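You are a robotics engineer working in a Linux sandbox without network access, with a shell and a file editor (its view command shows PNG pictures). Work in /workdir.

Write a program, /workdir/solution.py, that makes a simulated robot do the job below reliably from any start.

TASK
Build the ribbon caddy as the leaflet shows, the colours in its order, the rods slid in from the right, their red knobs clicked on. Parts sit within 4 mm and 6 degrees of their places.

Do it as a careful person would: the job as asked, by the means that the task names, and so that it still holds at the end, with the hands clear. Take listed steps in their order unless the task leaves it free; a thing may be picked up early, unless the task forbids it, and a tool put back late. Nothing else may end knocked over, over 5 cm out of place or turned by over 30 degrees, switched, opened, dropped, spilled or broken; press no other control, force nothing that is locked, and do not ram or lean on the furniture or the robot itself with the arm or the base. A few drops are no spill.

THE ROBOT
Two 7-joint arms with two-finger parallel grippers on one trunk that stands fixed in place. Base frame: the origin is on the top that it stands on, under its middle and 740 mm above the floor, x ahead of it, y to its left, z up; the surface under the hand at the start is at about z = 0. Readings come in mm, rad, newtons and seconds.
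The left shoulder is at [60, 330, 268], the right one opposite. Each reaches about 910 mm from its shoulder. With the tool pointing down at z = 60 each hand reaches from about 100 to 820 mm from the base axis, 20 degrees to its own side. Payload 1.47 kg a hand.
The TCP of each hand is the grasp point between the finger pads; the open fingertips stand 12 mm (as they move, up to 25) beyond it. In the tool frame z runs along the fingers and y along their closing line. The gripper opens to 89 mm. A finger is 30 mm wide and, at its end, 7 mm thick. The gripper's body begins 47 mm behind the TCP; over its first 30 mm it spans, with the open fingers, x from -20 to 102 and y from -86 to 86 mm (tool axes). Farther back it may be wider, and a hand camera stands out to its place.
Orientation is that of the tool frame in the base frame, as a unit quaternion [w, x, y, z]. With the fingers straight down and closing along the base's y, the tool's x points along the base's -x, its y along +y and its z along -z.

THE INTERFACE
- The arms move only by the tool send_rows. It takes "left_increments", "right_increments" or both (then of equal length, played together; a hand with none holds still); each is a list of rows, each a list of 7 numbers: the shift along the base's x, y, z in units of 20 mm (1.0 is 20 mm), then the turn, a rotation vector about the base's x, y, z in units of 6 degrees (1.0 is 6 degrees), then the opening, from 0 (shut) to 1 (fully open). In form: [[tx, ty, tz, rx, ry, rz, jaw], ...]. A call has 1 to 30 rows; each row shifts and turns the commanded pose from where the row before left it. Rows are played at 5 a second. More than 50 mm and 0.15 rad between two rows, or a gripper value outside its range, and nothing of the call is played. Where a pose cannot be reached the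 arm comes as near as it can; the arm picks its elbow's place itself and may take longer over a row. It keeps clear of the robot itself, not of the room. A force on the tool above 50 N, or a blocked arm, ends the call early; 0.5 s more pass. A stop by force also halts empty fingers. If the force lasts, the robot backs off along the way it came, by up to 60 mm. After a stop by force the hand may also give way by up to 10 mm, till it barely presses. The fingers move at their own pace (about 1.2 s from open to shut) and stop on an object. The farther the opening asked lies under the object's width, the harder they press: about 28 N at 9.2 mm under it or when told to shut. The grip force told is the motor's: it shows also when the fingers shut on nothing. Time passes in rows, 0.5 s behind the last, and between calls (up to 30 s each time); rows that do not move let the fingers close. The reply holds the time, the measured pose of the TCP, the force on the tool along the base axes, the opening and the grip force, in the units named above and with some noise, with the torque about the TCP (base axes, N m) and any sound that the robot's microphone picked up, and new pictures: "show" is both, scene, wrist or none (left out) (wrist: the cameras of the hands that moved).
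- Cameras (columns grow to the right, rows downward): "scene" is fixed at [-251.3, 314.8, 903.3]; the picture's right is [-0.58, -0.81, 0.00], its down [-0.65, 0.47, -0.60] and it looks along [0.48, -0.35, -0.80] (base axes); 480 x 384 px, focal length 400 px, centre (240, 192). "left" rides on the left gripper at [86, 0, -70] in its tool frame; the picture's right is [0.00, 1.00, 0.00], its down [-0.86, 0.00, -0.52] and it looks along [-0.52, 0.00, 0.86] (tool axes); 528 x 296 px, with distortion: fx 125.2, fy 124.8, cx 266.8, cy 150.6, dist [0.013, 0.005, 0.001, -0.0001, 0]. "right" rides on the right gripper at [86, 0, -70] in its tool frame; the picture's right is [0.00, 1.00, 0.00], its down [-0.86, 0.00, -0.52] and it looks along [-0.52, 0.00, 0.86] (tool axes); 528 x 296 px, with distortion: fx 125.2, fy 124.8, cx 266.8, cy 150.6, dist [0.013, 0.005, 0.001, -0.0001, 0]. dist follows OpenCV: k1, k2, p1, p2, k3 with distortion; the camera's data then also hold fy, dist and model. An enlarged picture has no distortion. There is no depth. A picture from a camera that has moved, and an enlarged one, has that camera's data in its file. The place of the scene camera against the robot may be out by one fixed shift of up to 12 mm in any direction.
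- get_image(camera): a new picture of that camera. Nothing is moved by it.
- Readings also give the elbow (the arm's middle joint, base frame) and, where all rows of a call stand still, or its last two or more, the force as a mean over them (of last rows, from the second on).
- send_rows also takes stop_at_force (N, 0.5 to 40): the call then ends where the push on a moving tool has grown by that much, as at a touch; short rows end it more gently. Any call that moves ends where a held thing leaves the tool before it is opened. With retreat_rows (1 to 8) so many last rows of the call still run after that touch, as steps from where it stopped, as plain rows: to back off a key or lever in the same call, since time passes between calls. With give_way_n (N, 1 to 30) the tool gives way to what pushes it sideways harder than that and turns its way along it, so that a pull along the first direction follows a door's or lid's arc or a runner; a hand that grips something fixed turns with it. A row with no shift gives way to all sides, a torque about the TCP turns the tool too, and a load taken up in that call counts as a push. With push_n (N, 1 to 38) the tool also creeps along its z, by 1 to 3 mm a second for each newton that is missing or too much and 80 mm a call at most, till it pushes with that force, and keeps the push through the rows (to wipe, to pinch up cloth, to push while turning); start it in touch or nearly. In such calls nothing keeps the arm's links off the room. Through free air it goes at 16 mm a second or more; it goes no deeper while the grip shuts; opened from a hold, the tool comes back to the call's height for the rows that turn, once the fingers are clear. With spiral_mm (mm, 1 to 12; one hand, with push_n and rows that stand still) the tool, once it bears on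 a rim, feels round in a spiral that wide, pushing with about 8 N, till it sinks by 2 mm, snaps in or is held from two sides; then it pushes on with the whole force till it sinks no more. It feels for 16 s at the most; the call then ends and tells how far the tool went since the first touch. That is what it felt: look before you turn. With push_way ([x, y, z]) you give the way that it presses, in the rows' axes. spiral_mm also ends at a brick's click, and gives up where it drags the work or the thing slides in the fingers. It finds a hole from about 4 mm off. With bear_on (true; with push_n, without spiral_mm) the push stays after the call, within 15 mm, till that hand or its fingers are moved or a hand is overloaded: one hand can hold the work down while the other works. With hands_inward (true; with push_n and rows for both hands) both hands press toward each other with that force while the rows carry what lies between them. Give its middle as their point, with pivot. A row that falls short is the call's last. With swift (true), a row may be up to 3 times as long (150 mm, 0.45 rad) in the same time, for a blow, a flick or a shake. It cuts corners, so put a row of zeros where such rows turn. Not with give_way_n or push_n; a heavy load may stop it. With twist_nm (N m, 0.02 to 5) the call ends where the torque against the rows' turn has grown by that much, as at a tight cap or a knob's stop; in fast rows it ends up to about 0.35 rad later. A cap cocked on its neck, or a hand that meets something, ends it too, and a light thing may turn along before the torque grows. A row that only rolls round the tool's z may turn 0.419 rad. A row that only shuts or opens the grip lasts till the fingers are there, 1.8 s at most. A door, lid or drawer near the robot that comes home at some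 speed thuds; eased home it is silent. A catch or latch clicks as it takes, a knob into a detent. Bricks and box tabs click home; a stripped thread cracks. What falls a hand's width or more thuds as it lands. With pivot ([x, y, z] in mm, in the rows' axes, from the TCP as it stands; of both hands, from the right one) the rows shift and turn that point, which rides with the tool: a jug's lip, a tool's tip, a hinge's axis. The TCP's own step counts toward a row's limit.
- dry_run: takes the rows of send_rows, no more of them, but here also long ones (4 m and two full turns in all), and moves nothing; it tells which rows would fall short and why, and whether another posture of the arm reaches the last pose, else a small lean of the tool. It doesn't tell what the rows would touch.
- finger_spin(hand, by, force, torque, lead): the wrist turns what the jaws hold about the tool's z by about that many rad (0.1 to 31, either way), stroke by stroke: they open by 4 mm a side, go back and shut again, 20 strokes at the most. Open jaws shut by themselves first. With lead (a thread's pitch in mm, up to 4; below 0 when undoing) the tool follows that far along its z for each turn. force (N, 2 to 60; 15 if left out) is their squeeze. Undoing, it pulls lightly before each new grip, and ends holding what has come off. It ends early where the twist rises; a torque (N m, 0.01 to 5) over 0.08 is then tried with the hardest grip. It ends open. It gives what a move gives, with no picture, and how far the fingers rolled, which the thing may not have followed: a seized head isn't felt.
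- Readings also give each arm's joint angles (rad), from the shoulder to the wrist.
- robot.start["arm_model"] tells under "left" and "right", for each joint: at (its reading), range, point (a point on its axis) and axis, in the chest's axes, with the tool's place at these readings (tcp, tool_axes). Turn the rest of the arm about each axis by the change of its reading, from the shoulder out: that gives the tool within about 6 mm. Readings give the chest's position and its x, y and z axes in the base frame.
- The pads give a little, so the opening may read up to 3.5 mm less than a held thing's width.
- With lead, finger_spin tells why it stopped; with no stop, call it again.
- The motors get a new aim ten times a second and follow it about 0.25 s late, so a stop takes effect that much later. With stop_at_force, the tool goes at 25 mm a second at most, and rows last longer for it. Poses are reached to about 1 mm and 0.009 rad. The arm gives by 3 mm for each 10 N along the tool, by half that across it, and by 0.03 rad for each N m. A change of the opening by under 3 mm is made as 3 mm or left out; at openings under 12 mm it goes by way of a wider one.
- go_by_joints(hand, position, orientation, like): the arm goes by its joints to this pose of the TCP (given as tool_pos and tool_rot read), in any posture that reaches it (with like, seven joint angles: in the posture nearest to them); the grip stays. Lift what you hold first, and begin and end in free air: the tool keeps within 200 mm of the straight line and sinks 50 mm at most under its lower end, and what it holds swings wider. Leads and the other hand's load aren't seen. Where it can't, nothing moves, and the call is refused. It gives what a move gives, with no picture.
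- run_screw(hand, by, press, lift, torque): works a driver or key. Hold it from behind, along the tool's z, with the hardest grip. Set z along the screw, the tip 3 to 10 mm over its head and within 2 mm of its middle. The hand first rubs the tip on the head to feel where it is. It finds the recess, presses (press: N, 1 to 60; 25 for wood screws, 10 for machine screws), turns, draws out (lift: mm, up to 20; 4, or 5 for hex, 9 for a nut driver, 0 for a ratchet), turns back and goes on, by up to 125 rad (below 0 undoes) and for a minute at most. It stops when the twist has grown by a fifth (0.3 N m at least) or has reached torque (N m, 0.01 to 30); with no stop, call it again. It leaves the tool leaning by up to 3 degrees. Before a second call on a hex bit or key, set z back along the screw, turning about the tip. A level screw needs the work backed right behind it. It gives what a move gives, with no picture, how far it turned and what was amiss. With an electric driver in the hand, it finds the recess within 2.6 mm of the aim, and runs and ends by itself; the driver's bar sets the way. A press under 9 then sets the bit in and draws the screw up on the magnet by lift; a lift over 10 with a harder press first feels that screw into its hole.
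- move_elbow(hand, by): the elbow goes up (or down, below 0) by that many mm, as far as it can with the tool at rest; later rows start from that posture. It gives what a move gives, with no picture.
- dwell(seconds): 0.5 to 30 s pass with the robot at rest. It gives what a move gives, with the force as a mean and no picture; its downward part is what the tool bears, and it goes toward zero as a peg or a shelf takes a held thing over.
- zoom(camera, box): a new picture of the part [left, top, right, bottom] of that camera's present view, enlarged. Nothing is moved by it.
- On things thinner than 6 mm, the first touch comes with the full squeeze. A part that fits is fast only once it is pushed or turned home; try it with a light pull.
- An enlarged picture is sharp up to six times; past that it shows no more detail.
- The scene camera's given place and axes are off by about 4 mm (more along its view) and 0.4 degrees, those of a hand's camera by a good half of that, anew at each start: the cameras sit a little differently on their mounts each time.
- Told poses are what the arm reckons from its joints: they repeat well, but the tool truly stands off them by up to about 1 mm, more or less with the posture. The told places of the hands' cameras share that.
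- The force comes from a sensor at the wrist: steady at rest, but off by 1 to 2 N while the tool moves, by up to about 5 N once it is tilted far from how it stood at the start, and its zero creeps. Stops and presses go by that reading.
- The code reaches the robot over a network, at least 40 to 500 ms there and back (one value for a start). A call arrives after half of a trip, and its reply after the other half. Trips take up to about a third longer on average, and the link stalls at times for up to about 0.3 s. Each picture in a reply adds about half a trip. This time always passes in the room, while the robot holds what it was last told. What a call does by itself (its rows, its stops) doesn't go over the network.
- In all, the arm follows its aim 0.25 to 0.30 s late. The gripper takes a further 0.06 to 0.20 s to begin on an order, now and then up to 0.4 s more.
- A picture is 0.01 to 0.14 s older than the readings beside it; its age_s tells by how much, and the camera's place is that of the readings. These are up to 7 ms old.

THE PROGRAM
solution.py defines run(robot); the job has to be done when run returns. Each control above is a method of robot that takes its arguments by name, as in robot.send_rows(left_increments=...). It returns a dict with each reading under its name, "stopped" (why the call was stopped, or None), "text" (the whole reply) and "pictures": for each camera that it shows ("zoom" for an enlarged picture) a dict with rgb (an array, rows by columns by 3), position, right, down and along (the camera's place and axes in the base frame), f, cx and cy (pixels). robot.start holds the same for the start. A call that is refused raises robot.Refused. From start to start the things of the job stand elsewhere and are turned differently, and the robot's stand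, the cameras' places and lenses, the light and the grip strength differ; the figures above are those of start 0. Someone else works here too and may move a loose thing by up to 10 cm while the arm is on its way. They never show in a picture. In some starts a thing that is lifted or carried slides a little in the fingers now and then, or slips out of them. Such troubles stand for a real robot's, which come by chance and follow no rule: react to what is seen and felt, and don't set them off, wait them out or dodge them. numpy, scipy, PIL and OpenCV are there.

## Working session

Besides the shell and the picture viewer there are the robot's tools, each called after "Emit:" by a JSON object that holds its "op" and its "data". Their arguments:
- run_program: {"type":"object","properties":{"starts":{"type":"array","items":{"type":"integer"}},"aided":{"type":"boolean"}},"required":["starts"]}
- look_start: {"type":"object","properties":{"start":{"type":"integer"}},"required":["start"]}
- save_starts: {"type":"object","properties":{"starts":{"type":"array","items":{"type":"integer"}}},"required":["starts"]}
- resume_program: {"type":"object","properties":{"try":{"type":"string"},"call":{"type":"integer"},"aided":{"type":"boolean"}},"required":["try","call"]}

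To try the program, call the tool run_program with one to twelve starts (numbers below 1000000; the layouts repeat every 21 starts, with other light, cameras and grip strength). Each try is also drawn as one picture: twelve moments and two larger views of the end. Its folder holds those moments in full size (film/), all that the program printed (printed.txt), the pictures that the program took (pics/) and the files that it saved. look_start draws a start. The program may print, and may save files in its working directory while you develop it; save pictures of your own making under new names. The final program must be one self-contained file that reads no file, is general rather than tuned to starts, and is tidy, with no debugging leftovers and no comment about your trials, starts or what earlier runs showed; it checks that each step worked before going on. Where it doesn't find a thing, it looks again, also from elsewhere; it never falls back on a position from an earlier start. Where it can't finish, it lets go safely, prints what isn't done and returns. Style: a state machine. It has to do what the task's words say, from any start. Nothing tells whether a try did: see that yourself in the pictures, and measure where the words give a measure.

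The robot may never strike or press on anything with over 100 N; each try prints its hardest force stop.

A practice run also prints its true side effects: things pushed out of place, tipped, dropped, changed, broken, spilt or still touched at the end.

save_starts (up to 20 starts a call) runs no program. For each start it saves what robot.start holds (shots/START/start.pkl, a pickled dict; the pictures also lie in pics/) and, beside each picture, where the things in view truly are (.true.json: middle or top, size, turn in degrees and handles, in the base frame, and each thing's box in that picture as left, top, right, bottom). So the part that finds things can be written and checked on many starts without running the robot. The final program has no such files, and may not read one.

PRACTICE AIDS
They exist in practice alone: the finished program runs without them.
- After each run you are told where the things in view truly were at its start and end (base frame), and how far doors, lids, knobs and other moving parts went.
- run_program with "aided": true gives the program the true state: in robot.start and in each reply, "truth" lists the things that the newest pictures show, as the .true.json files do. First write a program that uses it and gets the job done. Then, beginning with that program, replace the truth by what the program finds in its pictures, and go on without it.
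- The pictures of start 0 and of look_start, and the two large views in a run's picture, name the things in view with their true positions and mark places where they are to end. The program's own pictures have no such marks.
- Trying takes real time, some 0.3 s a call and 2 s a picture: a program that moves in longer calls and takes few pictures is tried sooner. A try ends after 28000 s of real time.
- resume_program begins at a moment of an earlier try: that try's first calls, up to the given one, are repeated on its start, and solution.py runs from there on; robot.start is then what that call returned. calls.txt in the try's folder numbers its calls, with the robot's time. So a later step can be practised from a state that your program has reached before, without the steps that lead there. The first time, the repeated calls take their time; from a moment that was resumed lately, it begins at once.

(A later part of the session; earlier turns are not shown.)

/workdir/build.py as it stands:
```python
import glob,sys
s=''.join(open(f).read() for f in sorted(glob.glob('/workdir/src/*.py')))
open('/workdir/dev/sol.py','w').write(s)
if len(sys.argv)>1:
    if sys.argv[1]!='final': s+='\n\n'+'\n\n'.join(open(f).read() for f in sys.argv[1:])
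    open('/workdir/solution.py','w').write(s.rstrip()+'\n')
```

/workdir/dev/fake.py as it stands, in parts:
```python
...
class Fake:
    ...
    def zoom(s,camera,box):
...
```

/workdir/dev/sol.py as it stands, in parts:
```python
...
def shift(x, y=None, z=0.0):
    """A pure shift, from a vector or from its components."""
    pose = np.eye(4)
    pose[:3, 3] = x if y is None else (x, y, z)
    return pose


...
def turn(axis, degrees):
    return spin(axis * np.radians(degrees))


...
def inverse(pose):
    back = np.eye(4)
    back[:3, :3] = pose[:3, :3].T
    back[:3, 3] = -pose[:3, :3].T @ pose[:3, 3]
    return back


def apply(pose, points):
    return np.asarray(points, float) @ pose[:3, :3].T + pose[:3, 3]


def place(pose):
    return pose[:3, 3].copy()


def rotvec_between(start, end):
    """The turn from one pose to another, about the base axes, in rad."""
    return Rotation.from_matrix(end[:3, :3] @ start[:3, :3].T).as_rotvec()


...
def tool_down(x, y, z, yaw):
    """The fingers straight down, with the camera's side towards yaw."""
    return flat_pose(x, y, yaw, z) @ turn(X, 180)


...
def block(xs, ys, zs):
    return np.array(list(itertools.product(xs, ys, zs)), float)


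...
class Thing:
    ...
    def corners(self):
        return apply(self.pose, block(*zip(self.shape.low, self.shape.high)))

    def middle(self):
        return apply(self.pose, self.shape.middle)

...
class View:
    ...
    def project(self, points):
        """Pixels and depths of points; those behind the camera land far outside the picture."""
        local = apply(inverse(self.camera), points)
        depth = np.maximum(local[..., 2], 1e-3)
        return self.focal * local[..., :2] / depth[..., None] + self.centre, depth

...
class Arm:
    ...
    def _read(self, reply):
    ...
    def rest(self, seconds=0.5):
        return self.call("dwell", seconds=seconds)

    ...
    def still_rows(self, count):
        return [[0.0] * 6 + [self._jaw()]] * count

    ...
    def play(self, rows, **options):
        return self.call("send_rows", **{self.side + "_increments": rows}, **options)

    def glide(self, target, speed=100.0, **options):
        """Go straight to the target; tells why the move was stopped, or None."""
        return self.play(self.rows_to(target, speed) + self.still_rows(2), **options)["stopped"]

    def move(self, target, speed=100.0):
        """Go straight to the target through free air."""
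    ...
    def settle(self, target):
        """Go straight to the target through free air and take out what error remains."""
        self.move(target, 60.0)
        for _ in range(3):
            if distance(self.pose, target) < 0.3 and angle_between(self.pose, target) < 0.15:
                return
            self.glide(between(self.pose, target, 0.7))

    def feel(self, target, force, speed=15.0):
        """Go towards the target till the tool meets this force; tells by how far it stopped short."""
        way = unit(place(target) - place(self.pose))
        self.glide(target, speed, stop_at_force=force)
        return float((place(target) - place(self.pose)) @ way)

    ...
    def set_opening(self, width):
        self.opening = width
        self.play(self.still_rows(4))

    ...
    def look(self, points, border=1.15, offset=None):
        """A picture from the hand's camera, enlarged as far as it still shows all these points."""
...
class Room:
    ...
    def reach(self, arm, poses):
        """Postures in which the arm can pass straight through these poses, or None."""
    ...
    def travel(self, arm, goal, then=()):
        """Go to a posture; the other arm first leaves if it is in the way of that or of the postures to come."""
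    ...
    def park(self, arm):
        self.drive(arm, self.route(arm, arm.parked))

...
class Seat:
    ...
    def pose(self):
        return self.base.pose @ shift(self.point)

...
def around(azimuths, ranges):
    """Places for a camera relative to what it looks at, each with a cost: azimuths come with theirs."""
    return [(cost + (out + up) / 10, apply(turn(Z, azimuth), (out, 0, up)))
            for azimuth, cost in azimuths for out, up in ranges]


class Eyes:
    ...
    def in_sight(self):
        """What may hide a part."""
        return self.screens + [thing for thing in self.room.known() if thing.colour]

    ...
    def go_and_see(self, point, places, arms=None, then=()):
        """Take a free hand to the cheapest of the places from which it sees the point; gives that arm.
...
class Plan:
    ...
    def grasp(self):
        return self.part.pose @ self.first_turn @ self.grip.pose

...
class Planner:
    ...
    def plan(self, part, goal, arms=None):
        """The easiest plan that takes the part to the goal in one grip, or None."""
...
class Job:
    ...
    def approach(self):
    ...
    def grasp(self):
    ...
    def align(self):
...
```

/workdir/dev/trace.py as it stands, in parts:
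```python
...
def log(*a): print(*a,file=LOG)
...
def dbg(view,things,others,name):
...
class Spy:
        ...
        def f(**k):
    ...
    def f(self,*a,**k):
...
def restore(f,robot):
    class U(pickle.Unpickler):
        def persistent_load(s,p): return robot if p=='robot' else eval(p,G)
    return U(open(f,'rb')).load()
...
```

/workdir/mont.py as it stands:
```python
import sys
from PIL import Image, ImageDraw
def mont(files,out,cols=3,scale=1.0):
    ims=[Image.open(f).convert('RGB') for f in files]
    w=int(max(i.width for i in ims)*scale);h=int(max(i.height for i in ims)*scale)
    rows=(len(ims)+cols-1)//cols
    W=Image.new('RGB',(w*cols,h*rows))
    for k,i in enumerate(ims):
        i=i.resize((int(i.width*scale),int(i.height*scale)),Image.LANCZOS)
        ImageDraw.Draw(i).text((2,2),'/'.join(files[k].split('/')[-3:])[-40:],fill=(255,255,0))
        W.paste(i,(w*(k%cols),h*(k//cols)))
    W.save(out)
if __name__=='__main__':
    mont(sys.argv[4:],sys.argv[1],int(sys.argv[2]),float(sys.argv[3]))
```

Emit:
{"op": "resume_program", "data": {"try": "014_start4", "call": 440, "aided": true}}

```text
start 4: the program ran to its end; ended at 915 s after 26 calls; force stops 0; side effects: rc reel red is still touched; rc rod0 is still touched; picture: runs/017_start4/film.png
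truly, at the start (base frame, mm): caddy base middle [252.0, -131.0, 20.0], turned 89.0 degrees; end panel middle [260.0, -377.0, 40.0], turned -20.0 degrees; slotted bar middle [421.0, 198.0, 12.0], turned -94.0 degrees; end panel middle [243.0, -422.0, 40.0], turned -20.0 degrees; slotted bar middle [476.0, 133.0, 12.0], turned -82.0 degrees; satin ribbon reel middle [306.0, 204.0, 31.0], turned -180.0 degrees; satin ribbon reel middle [178.0, 140.0, 31.0], turned -179.0 degrees; satin ribbon reel middle [306.0, 116.0, 31.0], turned -180.0 degrees; satin ribbon reel middle [176.0, 228.0, 31.0], turned -179.0 degrees; satin ribbon reel middle [306.0, 292.0, 31.0], turned -180.0 degrees; satin ribbon reel middle [179.0, 96.0, 31.0], turned -179.0 degrees; satin ribbon reel middle [306.0, 160.0, 31.0], turned -180.0 degrees; satin ribbon reel middle [177.0, 184.0, 31.0], turned -179.0 degrees; satin ribbon reel middle [306.0, 248.0, 31.0], turned -180.0 degrees; satin ribbon reel middle [180.0, 52.0, 31.0], turned -179.0 degrees; reel rod middle [411.0, -345.0, 17.0], turned 176.0 degrees
truly, at the end (base frame, mm): caddy base middle [246.0, -144.0, 20.0], turned -90.0 degrees; end panel middle [244.0, -35.0, 46.0], turned 0.0 degrees; slotted bar middle [421.0, 198.0, 12.0], turned -94.0 degrees; end panel middle [247.0, -253.0, 46.0], turned 0.0 degrees; slotted bar middle [476.0, 133.0, 12.0], turned -82.0 degrees; satin ribbon reel middle [169.0, -1.0, 260.0], turned -95.0 degrees; satin ribbon reel middle [206.0, -107.0, 51.0], turned 0.0 degrees; satin ribbon reel middle [207.0, -145.0, 51.0], turned -180.0 degrees; satin ribbon reel middle [207.0, -183.0, 51.0], turned -180.0 degrees; satin ribbon reel middle [207.0, -222.0, 51.0], turned 0.0 degrees; satin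 ribbon reel middle [284.0, -68.0, 51.0], turned 0.0 degrees; satin ribbon reel middle [284.0, -107.0, 51.0], turned -180.0 degrees; satin ribbon reel middle [285.0, -144.0, 51.0], turned 0.0 degrees; satin ribbon reel middle [285.0, -181.0, 51.0], turned 0.0 degrees; satin ribbon reel middle [285.0, -220.0, 51.0], turned 0.0 degrees; reel rod middle [287.0, -401.0, 51.0], turned -177.0 degrees
```

```bash
cd /workdir; cat runs/017_*/log.txt | cut -c1-170; python3 - <<'EOF'
import cv2,glob,numpy as np
fs=sorted(glob.glob('/workdir/runs/017_start4/pics/*zoom.png'))[-5:]
ims=[cv2.resize(cv2.imread(f)[52:332,100:380],None,fx=1.4,fy=1.4,interpolation=cv2.INTER_CUBIC) for f in fs]
cv2.imwrite('/tmp/m.png',np.hstack(ims))
EOF
```

```text
   confirm red reel 0.96 fill 0.97 [-0.33  1.56  0.04  0.   -0.   -0.07] d 1
   confirm red reel 0.82 fill 0.82 [-0.34  0.07 -0.19 -0.    0.    0.32] d 2
   feel left 8 N short 0.8 off [ 0.15  0.47 -0.82  0.34  0.13  0.33] F [-0.3  0.6  0.1] w 64.4
   TEXT 450 get_image  ['taken']
0 [-232.59 -263.59  989.69] 2440.9
15 [-232.25 -263.19  989.91] 2440.9
30 [-233.36 -263.17  989.66] 2440.9
45 [-232.5  -263.96  989.7 ] 2440.9
60 [-232.76 -263.19  989.3 ] 2440.9
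```

View /tmp/m.png

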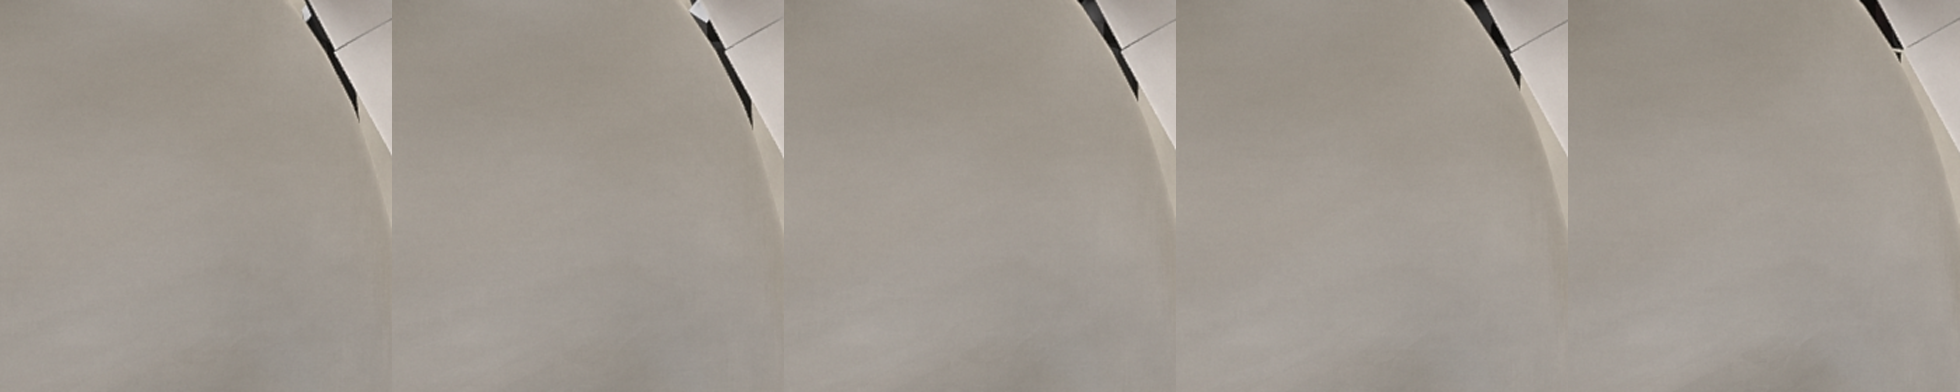

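```bash
cd /workdir && cat > dev/x3.py <<'EOF'
def run(robot):
    robot=Spy(robot)
    job,state,CALLS[0]=restore('/workdir/runs/014_start4/s0440_SLIDE_ROD.pkl',robot)
    for a in job.room.arms: a._read(robot.start)
    room=job.room;L=room.left;R=room.right;seat=job.seats[7];part=seat.part
    R.move(shift(0,-40,0)@R.pose);R.load=None;R.set_opening(88);R.move(shift(0,0,150)@R.pose)
    job.plan=job.planner.plan(part,seat,[L]);job.approach();job.grasp()
    L.move(shift(120,80,40)@L.pose);c=shift(part.middle())
    L.move(c@turn(X,-45)@inverse(c)@L.pose)
    d=part.pose[:3,0];d=d*np.sign(d[2]);log(d)
    for off in ((0,0,0),(0,30,30),(0,60,60),(0,90,60)):
        job.eyes.go_and_see(part.middle(),[(0,d*170+off)],[R])
        v=R.look(part.corners(),0.8);log(v.focal,v.project(part.middle()),dbg(v,[part],[],''))
    room.park(L)
    p=apply(job.base.pose,(115,39,53))
    for off in ((0,-230,120),(0,-150,150)):
        job.eyes.go_and_see(p,[(0,np.array(off,float))],[R]);v=R.look(p+block((-15,15),(-15,15),(-15,15)));log(v.focal,v.project(p),dbg(v,[job.seats[1].part],[],''))
EOF
python3 build.py dev/trace.py dev/x3.py
```

```text
(no output)
```

Emit:
{"op": "resume_program", "data": {"try": "014_start4", "call": 440}}

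```text
start 4: the program crashed; ended at 932 s after 31 calls; force stops 0; side effects: rc reel red is still touched; picture: runs/018_start4/film.png
truly, at the start (base frame, mm): caddy base middle [252.0, -131.0, 20.0], turned 89.0 degrees; end panel middle [260.0, -377.0, 40.0], turned -20.0 degrees; slotted bar middle [421.0, 198.0, 12.0], turned -94.0 degrees; end panel middle [243.0, -422.0, 40.0], turned -20.0 degrees; slotted bar middle [476.0, 133.0, 12.0], turned -82.0 degrees; satin ribbon reel middle [306.0, 204.0, 31.0], turned -180.0 degrees; satin ribbon reel middle [178.0, 140.0, 31.0], turned -179.0 degrees; satin ribbon reel middle [306.0, 116.0, 31.0], turned -180.0 degrees; satin ribbon reel middle [176.0, 228.0, 31.0], turned -179.0 degrees; satin ribbon reel middle [306.0, 292.0, 31.0], turned -180.0 degrees; satin ribbon reel middle [179.0, 96.0, 31.0], turned -179.0 degrees; satin ribbon reel middle [306.0, 160.0, 31.0], turned -180.0 degrees; satin ribbon reel middle [177.0, 184.0, 31.0], turned -179.0 degrees; satin ribbon reel middle [306.0, 248.0, 31.0], turned -180.0 degrees; satin ribbon reel middle [180.0, 52.0, 31.0], turned -179.0 degrees; reel rod middle [411.0, -345.0, 17.0], turned 176.0 degrees
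truly, at the end (base frame, mm): caddy base middle [246.0, -144.0, 20.0], turned -90.0 degrees; end panel middle [244.0, -35.0, 46.0], turned 0.0 degrees; slotted bar middle [421.0, 198.0, 12.0], turned -94.0 degrees; end panel middle [247.0, -253.0, 46.0], turned 0.0 degrees; slotted bar middle [476.0, 133.0, 12.0], turned -82.0 degrees; satin ribbon reel middle [210.0, 608.0, 345.0], turned -89.0 degrees; satin ribbon reel middle [206.0, -107.0, 51.0], turned 0.0 degrees; satin ribbon reel middle [207.0, -145.0, 51.0], turned -179.0 degrees; satin ribbon reel middle [207.0, -183.0, 51.0], turned -175.0 degrees; satin ribbon reel middle [207.0, -221.0, 51.0], turned -2.0 degrees; satin ribbon reel middle [284.0, -68.0, 51.0], turned 0.0 degrees; satin ribbon reel middle [284.0, -107.0, 51.0], turned -179.0 degrees; satin ribbon reel middle [285.0, -144.0, 51.0], turned 0.0 degrees; satin ribbon reel middle [285.0, -181.0, 51.0], turned 0.0 degrees; satin ribbon reel middle [285.0, -220.0, 51.0], turned 0.0 degrees; reel rod middle [246.0, -440.0, 10.0], turned 2.0 degrees
Traceback (most recent call last):
  File "solution.py", line 1757, in run
    job.eyes.go_and_see(p,[(0,np.array(off,float))],[R]);v=R.look(p+block((-15,15),(-15,15),(-15,15)));log(v.focal,v.project(p),dbg(v,[job.seats[1].part],[],''))
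    ~~~~~~~~~~~~~~~~~~~^^^^^^^^^^^^^^^^^^^^^^^^^^^^^^^^^
  File "solution.py", line 1166, in go_and_see
    raise Setback("no hand can get to a place to look from")
<run_path>.Setback: no hand can get to a place to look from
```

```bash
cd /workdir; cat runs/018_*/log.txt | cut -c1-170; python3 - <<'EOF'
import cv2,glob,numpy as np
fs=sorted(glob.glob('/workdir/runs/018_start4/pics/*zoom.png'))[-6:]
ims=[cv2.resize(cv2.imread(f)[:,116:412],None,fx=1.7,fy=1.7,interpolation=cv2.INTER_CUBIC) for f in fs]
cv2.imwrite('/tmp/m.png',np.vstack([np.hstack(ims[:3]),np.hstack(ims[3:])]))
EOF
```

```text
   confirm red reel 0.96 fill 0.97 [-0.31  1.21  0.02  0.   -0.   -0.08] d 1
   confirm red reel 0.84 fill 0.80 [-0.15  0.49 -0.   -0.    0.    0.15] d 2
   feel left 8 N short 0.9 off [-0.53  0.74 -1.03 -0.36  0.21  0.22] F [-0.5  0.9 -0.3] w 64.4
[ 0.01 -0.71  0.7 ]
452.4 (array([307.96, 161.45]), np.float64(102.14071892622746)) 3
605.4 (array([290.59, 160.55]), np.float64(127.47203153983628)) 4
754.3 (array([290.78, 157.43]), np.float64(153.2543375219838)) 5
559.1 (array([270.3 , 173.21]), np.float64(145.6565478213921)) 6
```

View /tmp/m.png

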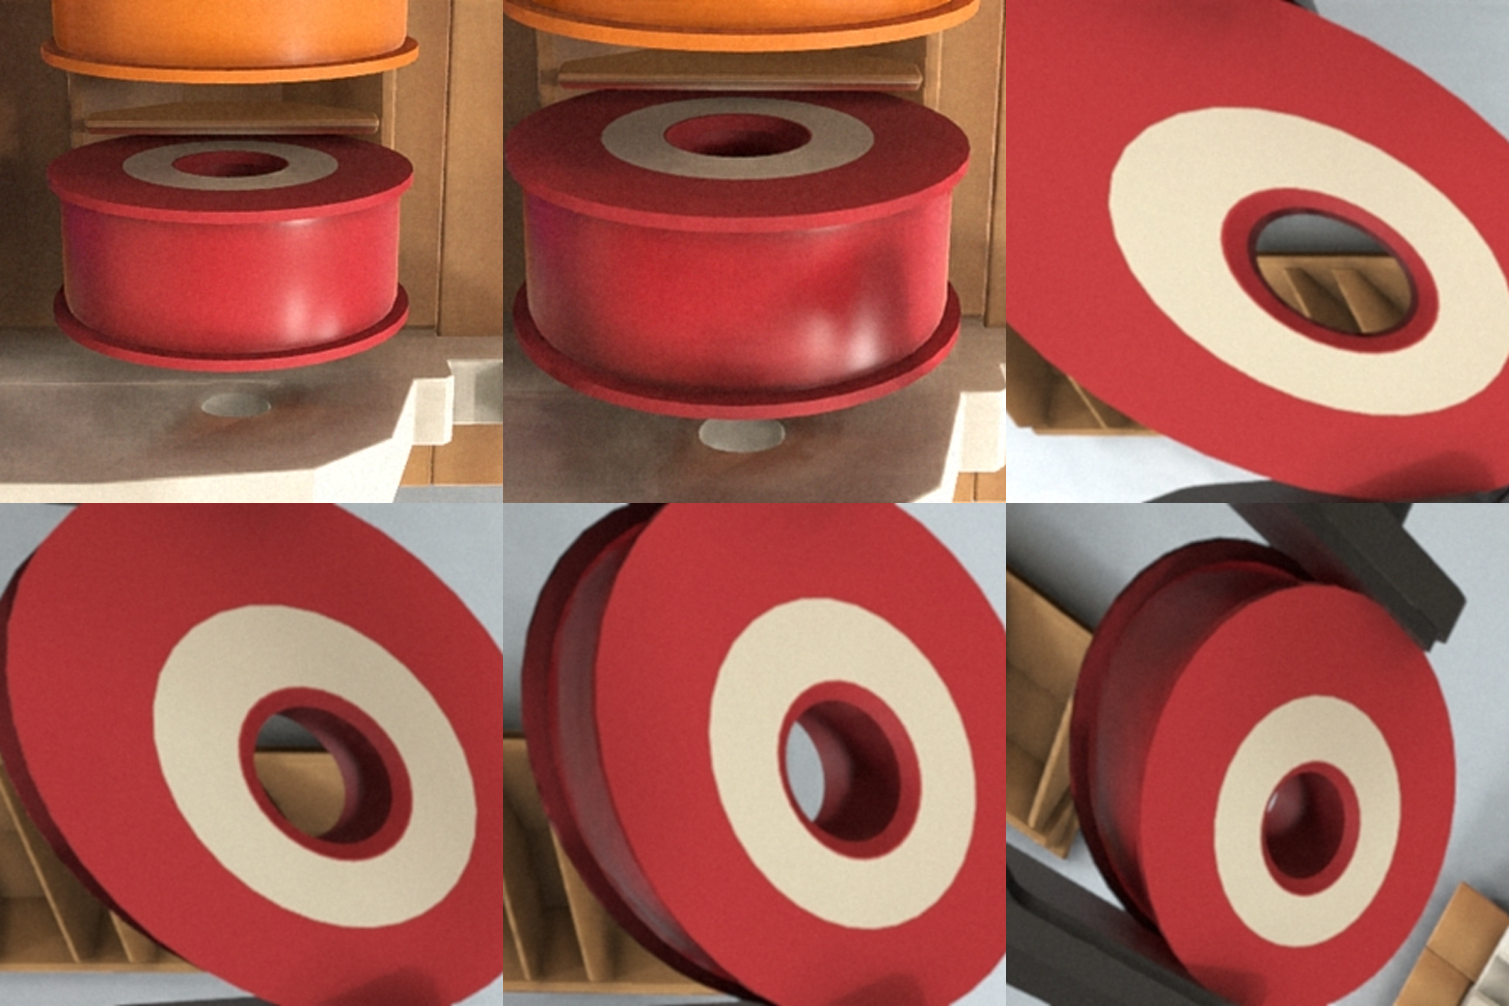

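```bash
cd /workdir && cat > dev/x2.py <<'EOF'
def run(robot):
    robot=Spy(robot)
    job,state,CALLS[0]=restore('/workdir/runs/014_start4/s0440_SLIDE_ROD.pkl',robot)
    for a in job.room.arms: a._read(robot.start)
    plan=job.plan;arm=plan.arm;B=inverse(job.base.pose)
    def T(back,dy,dz,pitch,yaw=0): return job.base.pose@shift(109,39+dy,53+dz)@turn(Y,-pitch)@turn(Z,yaw)@shift(6+back,0,0)@plan.last_turn@inverse(plan.part.in_hand)
    def tr():
        r=robot.get_image(camera='left')
        log('    ',*[(t['name'][:6],apply(B,t['centre']).round(1).tolist(),t['tilt']) for t in r['truth'] if ('satin' in t['name'] or 'rod' in t['name'] or 'base' in t['name']) and 60>apply(B,t['centre'])[1]>-10])
    def F():
        arm.rest(1.5);return B[:3,:3]@arm.force,B[:3,:3]@arm.moment
    log(F(),F(),F())
    for o in ((0,-1,.3),(0,-2,.3),(0,-1,0),(1,-1,.3),(-1,-1,.3),(0,0,.3),(0,-1,.6),(0,-1,.3,.4),(0,-1,.3,-.4)):
        arm.settle(T(252,*o))
        st=arm.glide(T(3,*o),25,stop_at_force=3)
        log(o,place(B@plan.part.pose)-(115,39,53),bool(st),*F());tr()
        for k in range(3):
            st=arm.glide(T(252,*o),25,stop_at_force=3.5)
            if not st: break
            log('  stuck back',place(B@plan.part.pose)-(115,39,53),*F())
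EOF
python3 build.py dev/trace.py dev/x2.py
```

```text
(no output)
```

Emit:
{"op": "resume_program", "data": {"try": "014_start4", "call": 440, "aided": true}}

```text
start 4: the program ran to its end; ended at 1098 s after 89 calls; force stops 0; side effects: rc rod0 is still touched; picture: runs/019_start4/film.png
truly, at the start (base frame, mm): caddy base middle [252.0, -131.0, 20.0], turned 89.0 degrees; end panel middle [260.0, -377.0, 40.0], turned -20.0 degrees; slotted bar middle [421.0, 198.0, 12.0], turned -94.0 degrees; end panel middle [243.0, -422.0, 40.0], turned -20.0 degrees; slotted bar middle [476.0, 133.0, 12.0], turned -82.0 degrees; satin ribbon reel middle [306.0, 204.0, 31.0], turned -180.0 degrees; satin ribbon reel middle [178.0, 140.0, 31.0], turned -179.0 degrees; satin ribbon reel middle [306.0, 116.0, 31.0], turned -180.0 degrees; satin ribbon reel middle [176.0, 228.0, 31.0], turned -179.0 degrees; satin ribbon reel middle [306.0, 292.0, 31.0], turned -180.0 degrees; satin ribbon reel middle [179.0, 96.0, 31.0], turned -179.0 degrees; satin ribbon reel middle [306.0, 160.0, 31.0], turned -180.0 degrees; satin ribbon reel middle [177.0, 184.0, 31.0], turned -179.0 degrees; satin ribbon reel middle [306.0, 248.0, 31.0], turned -180.0 degrees; satin ribbon reel middle [180.0, 52.0, 31.0], turned -179.0 degrees; reel rod middle [411.0, -345.0, 17.0], turned 176.0 degrees
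truly, at the end (base frame, mm): caddy base middle [245.0, -139.0, 20.0], turned -89.0 degrees; end panel middle [243.0, -30.0, 46.0], turned 1.0 degrees; end panel middle [246.0, -248.0, 46.0], turned 1.0 degrees; slotted bar middle [476.0, 133.0, 12.0], turned -82.0 degrees; satin ribbon reel middle [205.0, -64.0, 51.0], turned -179.0 degrees; satin ribbon reel middle [206.0, -103.0, 51.0], turned 1.0 degrees; satin ribbon reel middle [206.0, -140.0, 51.0], turned -179.0 degrees; satin ribbon reel middle [207.0, -178.0, 51.0], turned 1.0 degrees; satin ribbon reel middle [207.0, -217.0, 51.0], turned 1.0 degrees; satin ribbon reel middle [283.0, -63.0, 51.0], turned 1.0 degrees; satin ribbon reel middle [284.0, -100.0, 51.0], turned 1.0 degrees; satin ribbon reel middle [284.0, -138.0, 51.0], turned 2.0 degrees; satin ribbon reel middle [285.0, -175.0, 51.0], turned 1.0 degrees; satin ribbon reel middle [285.0, -214.0, 51.0], turned 1.0 degrees; reel rod middle [285.0, -259.0, 52.0], turned -176.0 degrees; reel rod middle [466.0, -349.0, 17.0], turned 176.0 degrees
```

```bash
cd /workdir; grep -v taken runs/019_*/log.txt | sed "s/'satin ', //g; s/array//g" | cut -c1-250
```

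```text
(([-0.19,  0.6 ,  0.4 ]), ([-0.09, -0.05, -0.  ])) (([-0.4,  0.5,  0.6]), ([-0.07, -0.07, -0.  ])) (([-0.29,  0.7 ,  0.4 ]), ([-0.11, -0.06, -0.  ]))
(0, -1, 0.3) [148.21  -0.18  -1.11] True [0.1 0.1 0.5] [-0.01 -0.03 -0.01]
     ('caddy ', [0.5, 1.2, 19.9], 0) ([-76.2, 39.9, 50.8], 90) ([-37.2, 39.6, 50.9], 90) ([-0.2, 40.2, 50.9], 90) ([33.8, 39.9, 52.9], 80) ([74.8, 39.5, 50.9], 90) ('reel r', [151.8, 39.8, 50.9], 89)
(0, -2, 0.3) [111.17  -0.14  -0.83] True [0.11 0.7  0.7 ] [-0.08 -0.03 -0.02]
     ('caddy ', [-1.5, 1.2, 19.9], 0) ([-77.2, 39.9, 50.8], 90) ([-38.2, 39.6, 50.9], 90) ([-6.2, 39.3, 53.9], 79) ([35.8, 39.9, 51.9], 90) ([73.8, 40.5, 50.9], 90) ('reel r', [114.8, 39.2, 51.9], 89)
  stuck back [128.37  -0.62  -0.82] [0.  0.4 0.7] [-0.02 -0.01 -0.04]
(0, -1, 0) [147.72   0.15  -1.62] True [0.31 0.6  0.3 ] [-0.02  0.06 -0.08]
     ('caddy ', [-1.5, 1.2, 19.9], 0) ([-77.2, 39.9, 50.8], 90) ([-38.2, 39.6, 50.9], 90) ([-0.2, 40.2, 50.9], 90) ([33.8, 39.9, 52.9], 84) ([73.8, 40.5, 50.9], 90) ('reel r', [150.8, 38.8, 50.9], 89)
(1, -1, 0.3) [107.93   0.51   0.15] True [-0.1  0.5  0.4] [-0.05 -0.06 -0.02]
     ('caddy ', [-2.5, 1.2, 19.9], 0) ([-79.2, 38.9, 50.8], 90) ([-40.2, 39.6, 50.9], 90) ([-6.2, 39.3, 52.9], 83) ([33.8, 39.9, 50.9], 90) ([71.8, 40.6, 50.9], 90) ('reel r', [110.8, 40.2, 51.9], 89)
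(-1, -1, 0.3) [221.23  -0.48   0.1 ] True [0.  0.5 0.4] [-0.03 -0.02 -0.05]
     ('caddy ', [-3.5, 1.2, 19.9], 0) ([-80.2, 39.0, 50.8], 90) ([-41.2, 39.6, 50.9], 90) ([-5.2, 40.3, 50.9], 90) ([34.8, 39.9, 50.9], 90) ([70.8, 40.6, 50.9], 90) ('reel r', [224.8, 39.1, 51.9], 90)
(0, 0, 0.3) [105.24   0.24   1.23] True [-0.19  1.6  -0.1 ] [-0.07 -0.04 -0.14]
     ('caddy ', [-6.6, 0.3, 19.9], 0) ([-82.2, 39.0, 50.8], 90) ([-44.2, 39.6, 50.9], 90) ([-9.2, 40.3, 51.9], 88) ([30.8, 40.9, 50.9], 91) ([68.8, 40.6, 50.9], 90) ('reel r', [108.8, 40.2, 52.9], 90)
(0, -1, 0.6) [76.2   0.11  0.61] True [-0.09  1.2  -0.1 ] [-0.02 -0.05 -0.08]
     ('caddy ', [-6.6, 0.3, 19.9], 0) ([-82.2, 39.0, 50.8], 90) ([-48.2, 39.7, 52.9], 82) ([-8.2, 40.3, 51.9], 91) ([30.8, 40.9, 50.9], 91) ([68.8, 40.6, 50.9], 90) ('reel r', [79.8, 40.5, 52.9], 89)
  stuck back [87.6   0.38  0.51] [2.71 0.88 1.  ] [ 0.    0.02 -0.06]
  stuck back [97.62 -0.38 -0.13] [-0.3  0.5  0.2] [-0.06 -0.08 -0.01]
  stuck back [106.31  -0.25   0.29] [-0.3  0.   0.2] [ 0.02 -0.03 -0.01]
(0, -1, 0.3, 0.4) [106.16   1.58  -0.48] True [-0.09  1.1  -0.  ] [-0.06  0.02 -0.08]
     ('caddy ', [-6.6, 0.3, 19.9], 0) ([-83.2, 39.0, 50.8], 90) ([-46.2, 38.6, 50.9], 90) ([-10.2, 39.3, 52.9], 83) ([31.8, 39.9, 51.9], 91) ([67.8, 40.6, 50.9], 90) ('reel r', [109.8, 40.2, 51.9], 89)
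  stuck back [113.57   1.46  -0.68] [-0.4 -0.1 -0.4] [ 0.02 -0.09  0.01]
(0, -1, 0.3, -0.4) [71.86 -0.4   0.36] True [0.4 0.4 0.1] [-0.05  0.01 -0.01]
     ('caddy ', [-5.6, 0.3, 19.9], 0) ([-81.2, 39.0, 50.8], 90) ([-45.2, 39.6, 51.9], 90) ([-5.2, 39.3, 50.9], 91) ([31.8, 39.9, 50.9], 90) ([69.8, 40.6, 50.9], 90) ('reel r', [74.8, 39.5, 52.9], 89)
  stuck back [81.26 -0.29  0.26] [-0.2  0.4  0.4] [-0.02 -0.05 -0.03]
  stuck back [91.96 -0.43  0.07] [-0.2  0.1  0.3] [-0.01 -0.06  0.01]
  stuck back [112.86  -0.93   0.17] [-0.19  0.7   0.3 ] [-0.1  -0.03 -0.01]
```

```bash
cd /workdir && cat > dev/x2.py <<'EOF'
def run(robot):
    robot=Spy(robot)
    job,state,CALLS[0]=restore('/workdir/runs/014_start4/s0440_SLIDE_ROD.pkl',robot)
    for a in job.room.arms: a._read(robot.start)
    plan=job.plan;arm=plan.arm;B=inverse(job.base.pose);room=job.room;L=room.left
    def T(back,dy,dz,pitch,yaw=0): return job.base.pose@shift(109,39+dy,53+dz)@turn(Y,-pitch)@turn(Z,yaw)@shift(6+back,0,0)@plan.last_turn@inverse(plan.part.in_hand)
    def tr():
        r=robot.get_image(camera='left')
        log('    ',*[(t['name'][:6],apply(B,t['centre']).round(1).tolist(),t['tilt']) for t in r['truth'] if 60>apply(B,t['centre'])[1]>-10])
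    def F():
        arm.rest(1.5);return B[:3,:3]@arm.force,B[:3,:3]@arm.moment
    p=apply(job.base.pose,(115,39,53))
    for azs,rs in (((-40,-30,-50,-20),((170,130),(200,160),(150,190))),((-140,-130,-150,-160),((170,130),(200,160),(150,190))),((-90,-80,-100),((60,200),(40,220)))):
        try:
            job.eyes.go_and_see(p,around([(a,10*k) for k,a in enumerate(azs)],rs),[L]);v=L.look(p+block((-25,25),(-35,35),(-25,25)));log(apply(B,place(v.camera)),dbg(v,[job.seats[1].part,plan.part,job.seats[6].part],job.eyes.in_sight(),''))
        except Setback as e: log(e)
    poses=[job.base.pose@tool_down(x,39,z,0) for x,z in((-156,120),(-156,34),(-143,34))]
    q=room.reach(L,poses);room.travel(L,q[0]);L.set_opening(30);L.feel(poses[1],5,25);L.feel(poses[2],2,8)
    def go(o,lim=16):
        out=[]
        for back in list(range(250,0,-8))+[0]:
            st=arm.glide(T(back,*o),25,stop_at_force=10);f=B[:3,:3]@arm.force
            out.append('%d:%.0f,%.0f,%.0f%s'%(back,*f,'S'*bool(st)))
            if f[0]>lim or st: break
        log(o,*out);tr();L.look(job.base.corners())
        out=[]
        for back in range(back,260,30):
            st=arm.glide(T(back,*o),25,stop_at_force=5);f=B[:3,:3]@arm.force
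            out.append('%d:%.0f,%.0f,%.0f%s'%(back,*f,'S'*bool(st)))
        log('  back',*out);tr()
    go((0.5,0,0));go((0.5,0,.9))
EOF
python3 build.py dev/trace.py dev/x2.py
```

```text
(no output)
```

Emit:
{"op": "resume_program", "data": {"try": "014_start4", "call": 440, "aided": true}}

```text
start 4: the program ran to its end; ended at 1012 s after 81 calls; force stops 0; side effects: rc rod0 is still touched; picture: runs/020_start4/film.png
truly, at the start (base frame, mm): caddy base middle [252.0, -131.0, 20.0], turned 89.0 degrees; end panel middle [260.0, -377.0, 40.0], turned -20.0 degrees; slotted bar middle [421.0, 198.0, 12.0], turned -94.0 degrees; end panel middle [243.0, -422.0, 40.0], turned -20.0 degrees; slotted bar middle [476.0, 133.0, 12.0], turned -82.0 degrees; satin ribbon reel middle [306.0, 204.0, 31.0], turned -180.0 degrees; satin ribbon reel middle [178.0, 140.0, 31.0], turned -179.0 degrees; satin ribbon reel middle [306.0, 116.0, 31.0], turned -180.0 degrees; satin ribbon reel middle [176.0, 228.0, 31.0], turned -179.0 degrees; satin ribbon reel middle [306.0, 292.0, 31.0], turned -180.0 degrees; satin ribbon reel middle [179.0, 96.0, 31.0], turned -179.0 degrees; satin ribbon reel middle [306.0, 160.0, 31.0], turned -180.0 degrees; satin ribbon reel middle [177.0, 184.0, 31.0], turned -179.0 degrees; satin ribbon reel middle [306.0, 248.0, 31.0], turned -180.0 degrees; satin ribbon reel middle [180.0, 52.0, 31.0], turned -179.0 degrees; reel rod middle [411.0, -345.0, 17.0], turned 176.0 degrees
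truly, at the end (base frame, mm): caddy base middle [248.0, -161.0, 20.0], turned -91.0 degrees; end panel middle [249.0, -51.0, 46.0], turned -1.0 degrees; slotted bar middle [421.0, 198.0, 12.0], turned -94.0 degrees; end panel middle [246.0, -270.0, 47.0], turned -1.0 degrees; slotted bar middle [476.0, 133.0, 12.0], turned -82.0 degrees; satin ribbon reel middle [210.0, -83.0, 51.0], turned 179.0 degrees; satin ribbon reel middle [209.0, -122.0, 51.0], turned 179.0 degrees; satin ribbon reel middle [209.0, -159.0, 51.0], turned 179.0 degrees; satin ribbon reel middle [208.0, -198.0, 51.0], turned 179.0 degrees; satin ribbon reel middle [207.0, -236.0, 51.0], turned 179.0 degrees; satin ribbon reel middle [287.0, -85.0, 52.0], turned -37.0 degrees; satin ribbon reel middle [286.0, -124.0, 52.0], turned 36.0 degrees; satin ribbon reel middle [286.0, -161.0, 52.0], turned 6.0 degrees; satin ribbon reel middle [286.0, -198.0, 51.0], turned 179.0 degrees; satin ribbon reel middle [285.0, -236.0, 51.0], turned -1.0 degrees; reel rod middle [285.0, -222.0, 53.0], turned 177.0 degrees
```

```bash
cd /workdir; grep -v taken runs/020_*/log.txt | sed "s/'satin ', //g; s/array//g" | cut -c1-450; python3 mont.py /tmp/m.png 2 0.9 runs/020_*/d00?.jpg
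```

```text
[199.95 183.97 181.9 ] 1
no hand can get to a place to look from
[152.91  46.45 272.71] 2
   feel left 5 N short 0.2 off [-0.01 -0.15 -0.22 -0.01  0.02 -0.44] F [-0.4  0.7  0. ] w 30.4
   feel left 2 N short 4.9 off [-4.91 -0.28  0.07 -0.17  0.02  0.12] F [0.  1.2 0. ] w 30.4
(0.5, 0, 0) 250:-0,0,0 242:0,1,0 234:0,0,0 226:0,-0,0 218:-0,0,1 210:0,1,0 202:0,0,-0 194:0,0,-0 186:0,0,0 178:0,0,0 170:1,1,1 162:4,1,0 154:11,0,1 146:15,1,2 138:16,1,2 130:16,1,2 122:18,1,2
     ('caddy ', [-4.6, 0.3, 19.9], 0) ('end pa', [-112.6, -0.7, 45.8], 0) ('end pa', [100.4, 0.3, 47.9], 9) ([-80.2, 39.0, 50.8], 90) ([-41.2, 39.6, 50.9], 90) ([-4.2, 40.3, 50.9], 90) ([29.8, 39.9, 52.9], 80) ([68.8, 39.6, 52.9], 83) ('reel r', [149.8, 39.8, 52.9], 90)
  back 122:14,0,2 152:0,0,0 182:0,0,0 212:0,0,0 242:0,0,0
     ('caddy ', [-3.6, 0.2, 19.9], 0) ('end pa', [-111.6, 0.2, 45.8], 0) ('end pa', [105.4, 1.2, 45.9], 0) ([-79.2, 39.9, 50.8], 90) ([-40.2, 39.6, 50.9], 90) ('reel r', [269.8, 40.7, 51.9], 90)
(0.5, 0, 0.9) 250:0,0,0 242:0,0,1 234:0,0,1 226:0,0,0 218:0,-0,1 210:-0,0,0 202:-0,0,-0 194:0,0,0 186:0,-0,1 178:0,1,0 170:1,0,0 162:0,-0,1 154:0,0,1 146:0,0,-0 138:-0,0,0 130:0,0,-0 122:-0,0,0 114:-0,0,0 106:-0,0,-0 98:0,-0,0 90:-0,1,0 82:-0,1,0 74:-0,-0,1 66:0,0,0 58:-0,0,0 50:0,1,0 42:0,0,0 34:0,1,0 26:0,0,-0 18:0,-0,-0 10:0,-0,0 2:0,0,0 0:-0,-0,0
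     ('caddy ', [-2.6, 0.2, 19.9], 0) ('end pa', [-111.6, 0.2, 45.8], 0) ('end pa', [106.4, 0.2, 45.9], 0) ([-79.2, 39.9, 50.8], 90) ([-40.2, 39.6, 50.9], 90) ('reel r', [27.8, 40.0, 51.9], 91)
  back 0:0,-0,0 30:-0,0,-0S 60:0,-0,-0S 90:-0,0,-0S 120:-0,-0,-0S 150:0,-0,-1S 180:-1,-0,-1S 210:0,-0,-0S 240:-0,-1,-1S
     ('caddy ', [17.5, 3.1, 19.9], 0) ('end pa', [-92.5, 5.1, 45.8], 0) ('end pa', [126.4, 0.1, 46.9], 0) ([-58.2, 42.8, 51.9], 88) ([-19.2, 41.4, 51.9], 91) ('reel r', [78.8, 39.5, 52.9], 91)
```

View /tmp/m.png

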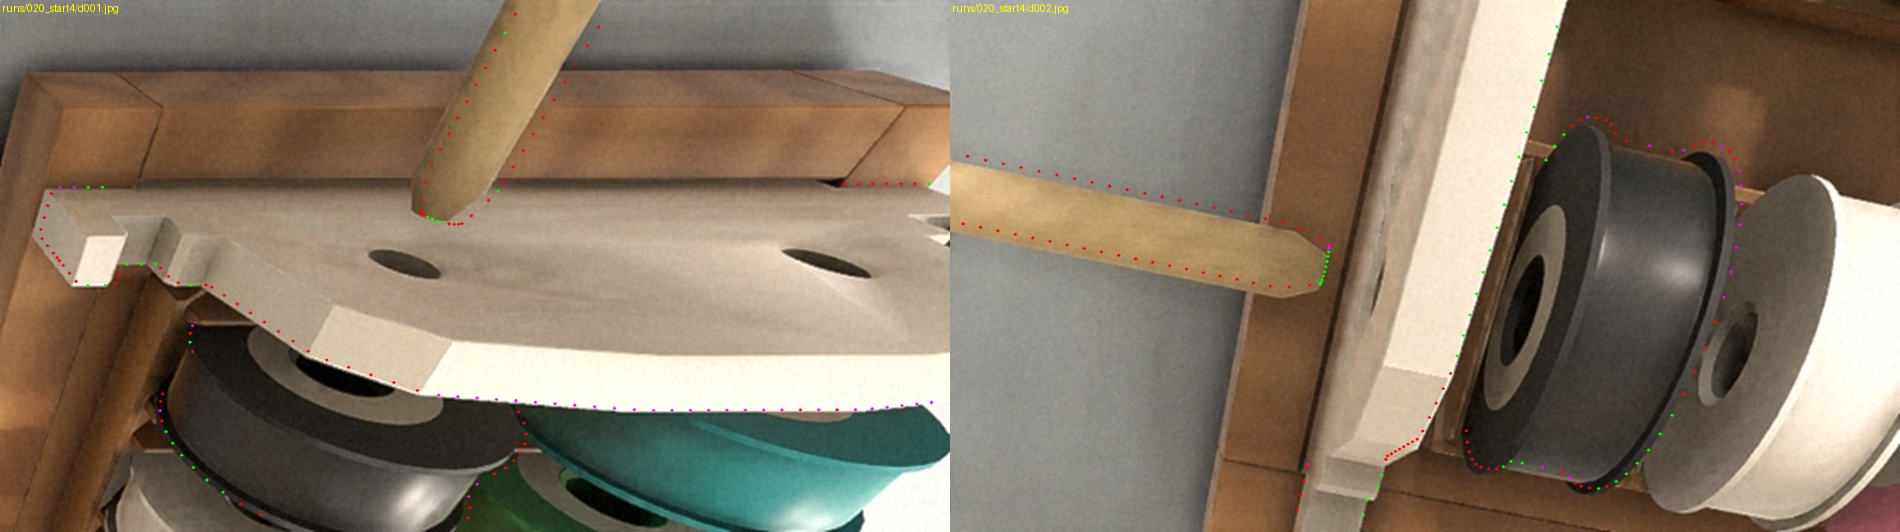

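```bash
cd /workdir && cat > dev/x2.py <<'EOF'
def run(robot):
    robot=Spy(robot)
    job,state,CALLS[0]=restore('/workdir/runs/014_start4/s0440_SLIDE_ROD.pkl',robot)
    for a in job.room.arms: a._read(robot.start)
    plan=job.plan;arm=plan.arm;room=job.room;L=room.left
    def T(back,dy,dz,ty,tz):
        tip=back-130;zt=np.interp(tip,[-110,-101,-88],[52.5,51.7,50.0]);lev=max(109-tip,100)
        return job.base.pose@shift(109,39+dy,52.5+dz)@turn(Y,-np.degrees((52.5-zt)/lev)+tz)@turn(Z,ty)@shift(6+back,0,0)@plan.last_turn@inverse(plan.part.in_hand)
    def tr():
        r=robot.get_image(camera='left');B=inverse(job.base.pose)
        log('    ',*[(t['name'][:6],apply(B,t['centre']).round(1).tolist(),t['tilt']) for t in r['truth'] if 60>apply(B,t['centre'])[1]>-10])
    def path(a,b,o,f,step=4):
        bs=np.linspace(a,b,int(abs(a-b)/step)+2)[1:]
        for k in range(0,len(bs),28):
            rows=[];p=arm.pose
            for x in bs[k:k+28]:
                t=T(x,*o);rows.append([*((place(t)-place(p))/20),*(np.degrees(rotvec_between(p,t))/6),0]);p=t
            if arm.play(rows+arm.still_rows(2),stop_at_force=f)['stopped']: break
        return place(inverse(job.base.pose)@plan.part.pose)[0]-115
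    for o in ((0,0,0,0),(0,0,0,0),(0,0,0,-.4),(0,1,0,0),(0,-1,0,0),(1,0,0,0),(-1,0,0,0),(0,0,0,.3)):
        job.align()
        arm.settle(T(252,*o))
        b=path(252,-2,o,2.5);log(o,'reached',b);tr()
        for k in range(6):
            b=path(b,256,o,3)
            if b>250: break
            log('   stuck back',b)
        else: break
EOF
python3 build.py dev/trace.py dev/x2.py
```

```text
(no output)
```

Emit:
{"op": "resume_program", "data": {"try": "014_start4", "call": 440, "aided": true}}

```text
start 4: the program ran to its end; ended at 916 s after 23 calls; force stops 0; side effects: rc rod0 is still touched; picture: runs/021_start4/film.png
truly, at the start (base frame, mm): caddy base middle [252.0, -131.0, 20.0], turned 89.0 degrees; end panel middle [260.0, -377.0, 40.0], turned -20.0 degrees; slotted bar middle [421.0, 198.0, 12.0], turned -94.0 degrees; end panel middle [243.0, -422.0, 40.0], turned -20.0 degrees; slotted bar middle [476.0, 133.0, 12.0], turned -82.0 degrees; satin ribbon reel middle [306.0, 204.0, 31.0], turned -180.0 degrees; satin ribbon reel middle [178.0, 140.0, 31.0], turned -179.0 degrees; satin ribbon reel middle [306.0, 116.0, 31.0], turned -180.0 degrees; satin ribbon reel middle [176.0, 228.0, 31.0], turned -179.0 degrees; satin ribbon reel middle [306.0, 292.0, 31.0], turned -180.0 degrees; satin ribbon reel middle [179.0, 96.0, 31.0], turned -179.0 degrees; satin ribbon reel middle [306.0, 160.0, 31.0], turned -180.0 degrees; satin ribbon reel middle [177.0, 184.0, 31.0], turned -179.0 degrees; satin ribbon reel middle [306.0, 248.0, 31.0], turned -180.0 degrees; satin ribbon reel middle [180.0, 52.0, 31.0], turned -179.0 degrees; reel rod middle [411.0, -345.0, 17.0], turned 176.0 degrees
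truly, at the end (base frame, mm): caddy base middle [246.0, -148.0, 20.0], turned -90.0 degrees; end panel middle [245.0, -39.0, 46.0], turned 0.0 degrees; end panel middle [246.0, -257.0, 46.0], turned 0.0 degrees; slotted bar middle [476.0, 133.0, 12.0], turned -82.0 degrees; satin ribbon reel middle [207.0, -72.0, 51.0], turned 180.0 degrees; satin ribbon reel middle [207.0, -110.0, 51.0], turned 0.0 degrees; satin ribbon reel middle [207.0, -148.0, 51.0], turned 180.0 degrees; satin ribbon reel middle [206.0, -186.0, 51.0], turned 180.0 degrees; satin ribbon reel middle [206.0, -225.0, 51.0], turned 0.0 degrees; satin ribbon reel middle [285.0, -71.0, 51.0], turned 180.0 degrees; satin ribbon reel middle [285.0, -110.0, 51.0], turned 180.0 degrees; satin ribbon reel middle [284.0, -149.0, 51.0], turned 0.0 degrees; satin ribbon reel middle [285.0, -187.0, 51.0], turned 180.0 degrees; satin ribbon reel middle [284.0, -224.0, 51.0], turned 0.0 degrees; reel rod middle [285.0, -289.0, 53.0], turned 178.0 degrees; reel rod middle [466.0, -349.0, 17.0], turned 176.0 degrees
```

```bash
cd /workdir; grep -v taken runs/021_*/log.txt | sed "s/'satin ', //g; s/array//g" | cut -c1-330
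```

```text
   measure base 0.99 [-0.21 -0.31 -0.09 -0.01 -0.01 -0.02] part 0.93 fill 0.85 [-0.02  0.16  0.01 -0.02 -0.13 -0.06] rel [377.48  39.83  54.01] d [1, 2, 3]
(0, 0, 0, 0) reached 49.89741841527072
     ('caddy ', [0.7, 1.5, 20.0], 0) ('end pa', [-108.4, 0.5, 46.0], 0) ('end pa', [111.7, 1.5, 46.0], 2) ([-74.0, 40.2, 52.0], 89) ([-38.0, 39.9, 52.0], 90) ([0.0, 40.5, 51.0], 91) ([38.0, 40.2, 51.0], 90) ([77.0, 39.8, 51.0], 90) ('reel r', [53.0, 40.1, 53.0], 89)
   stuck back 57.50187277849491
   stuck back 60.19998889246514
   stuck back 65.50237571043803
   stuck back 132.59045213844453
   stuck back 138.8559985428267
   stuck back 143.21991229925288
```

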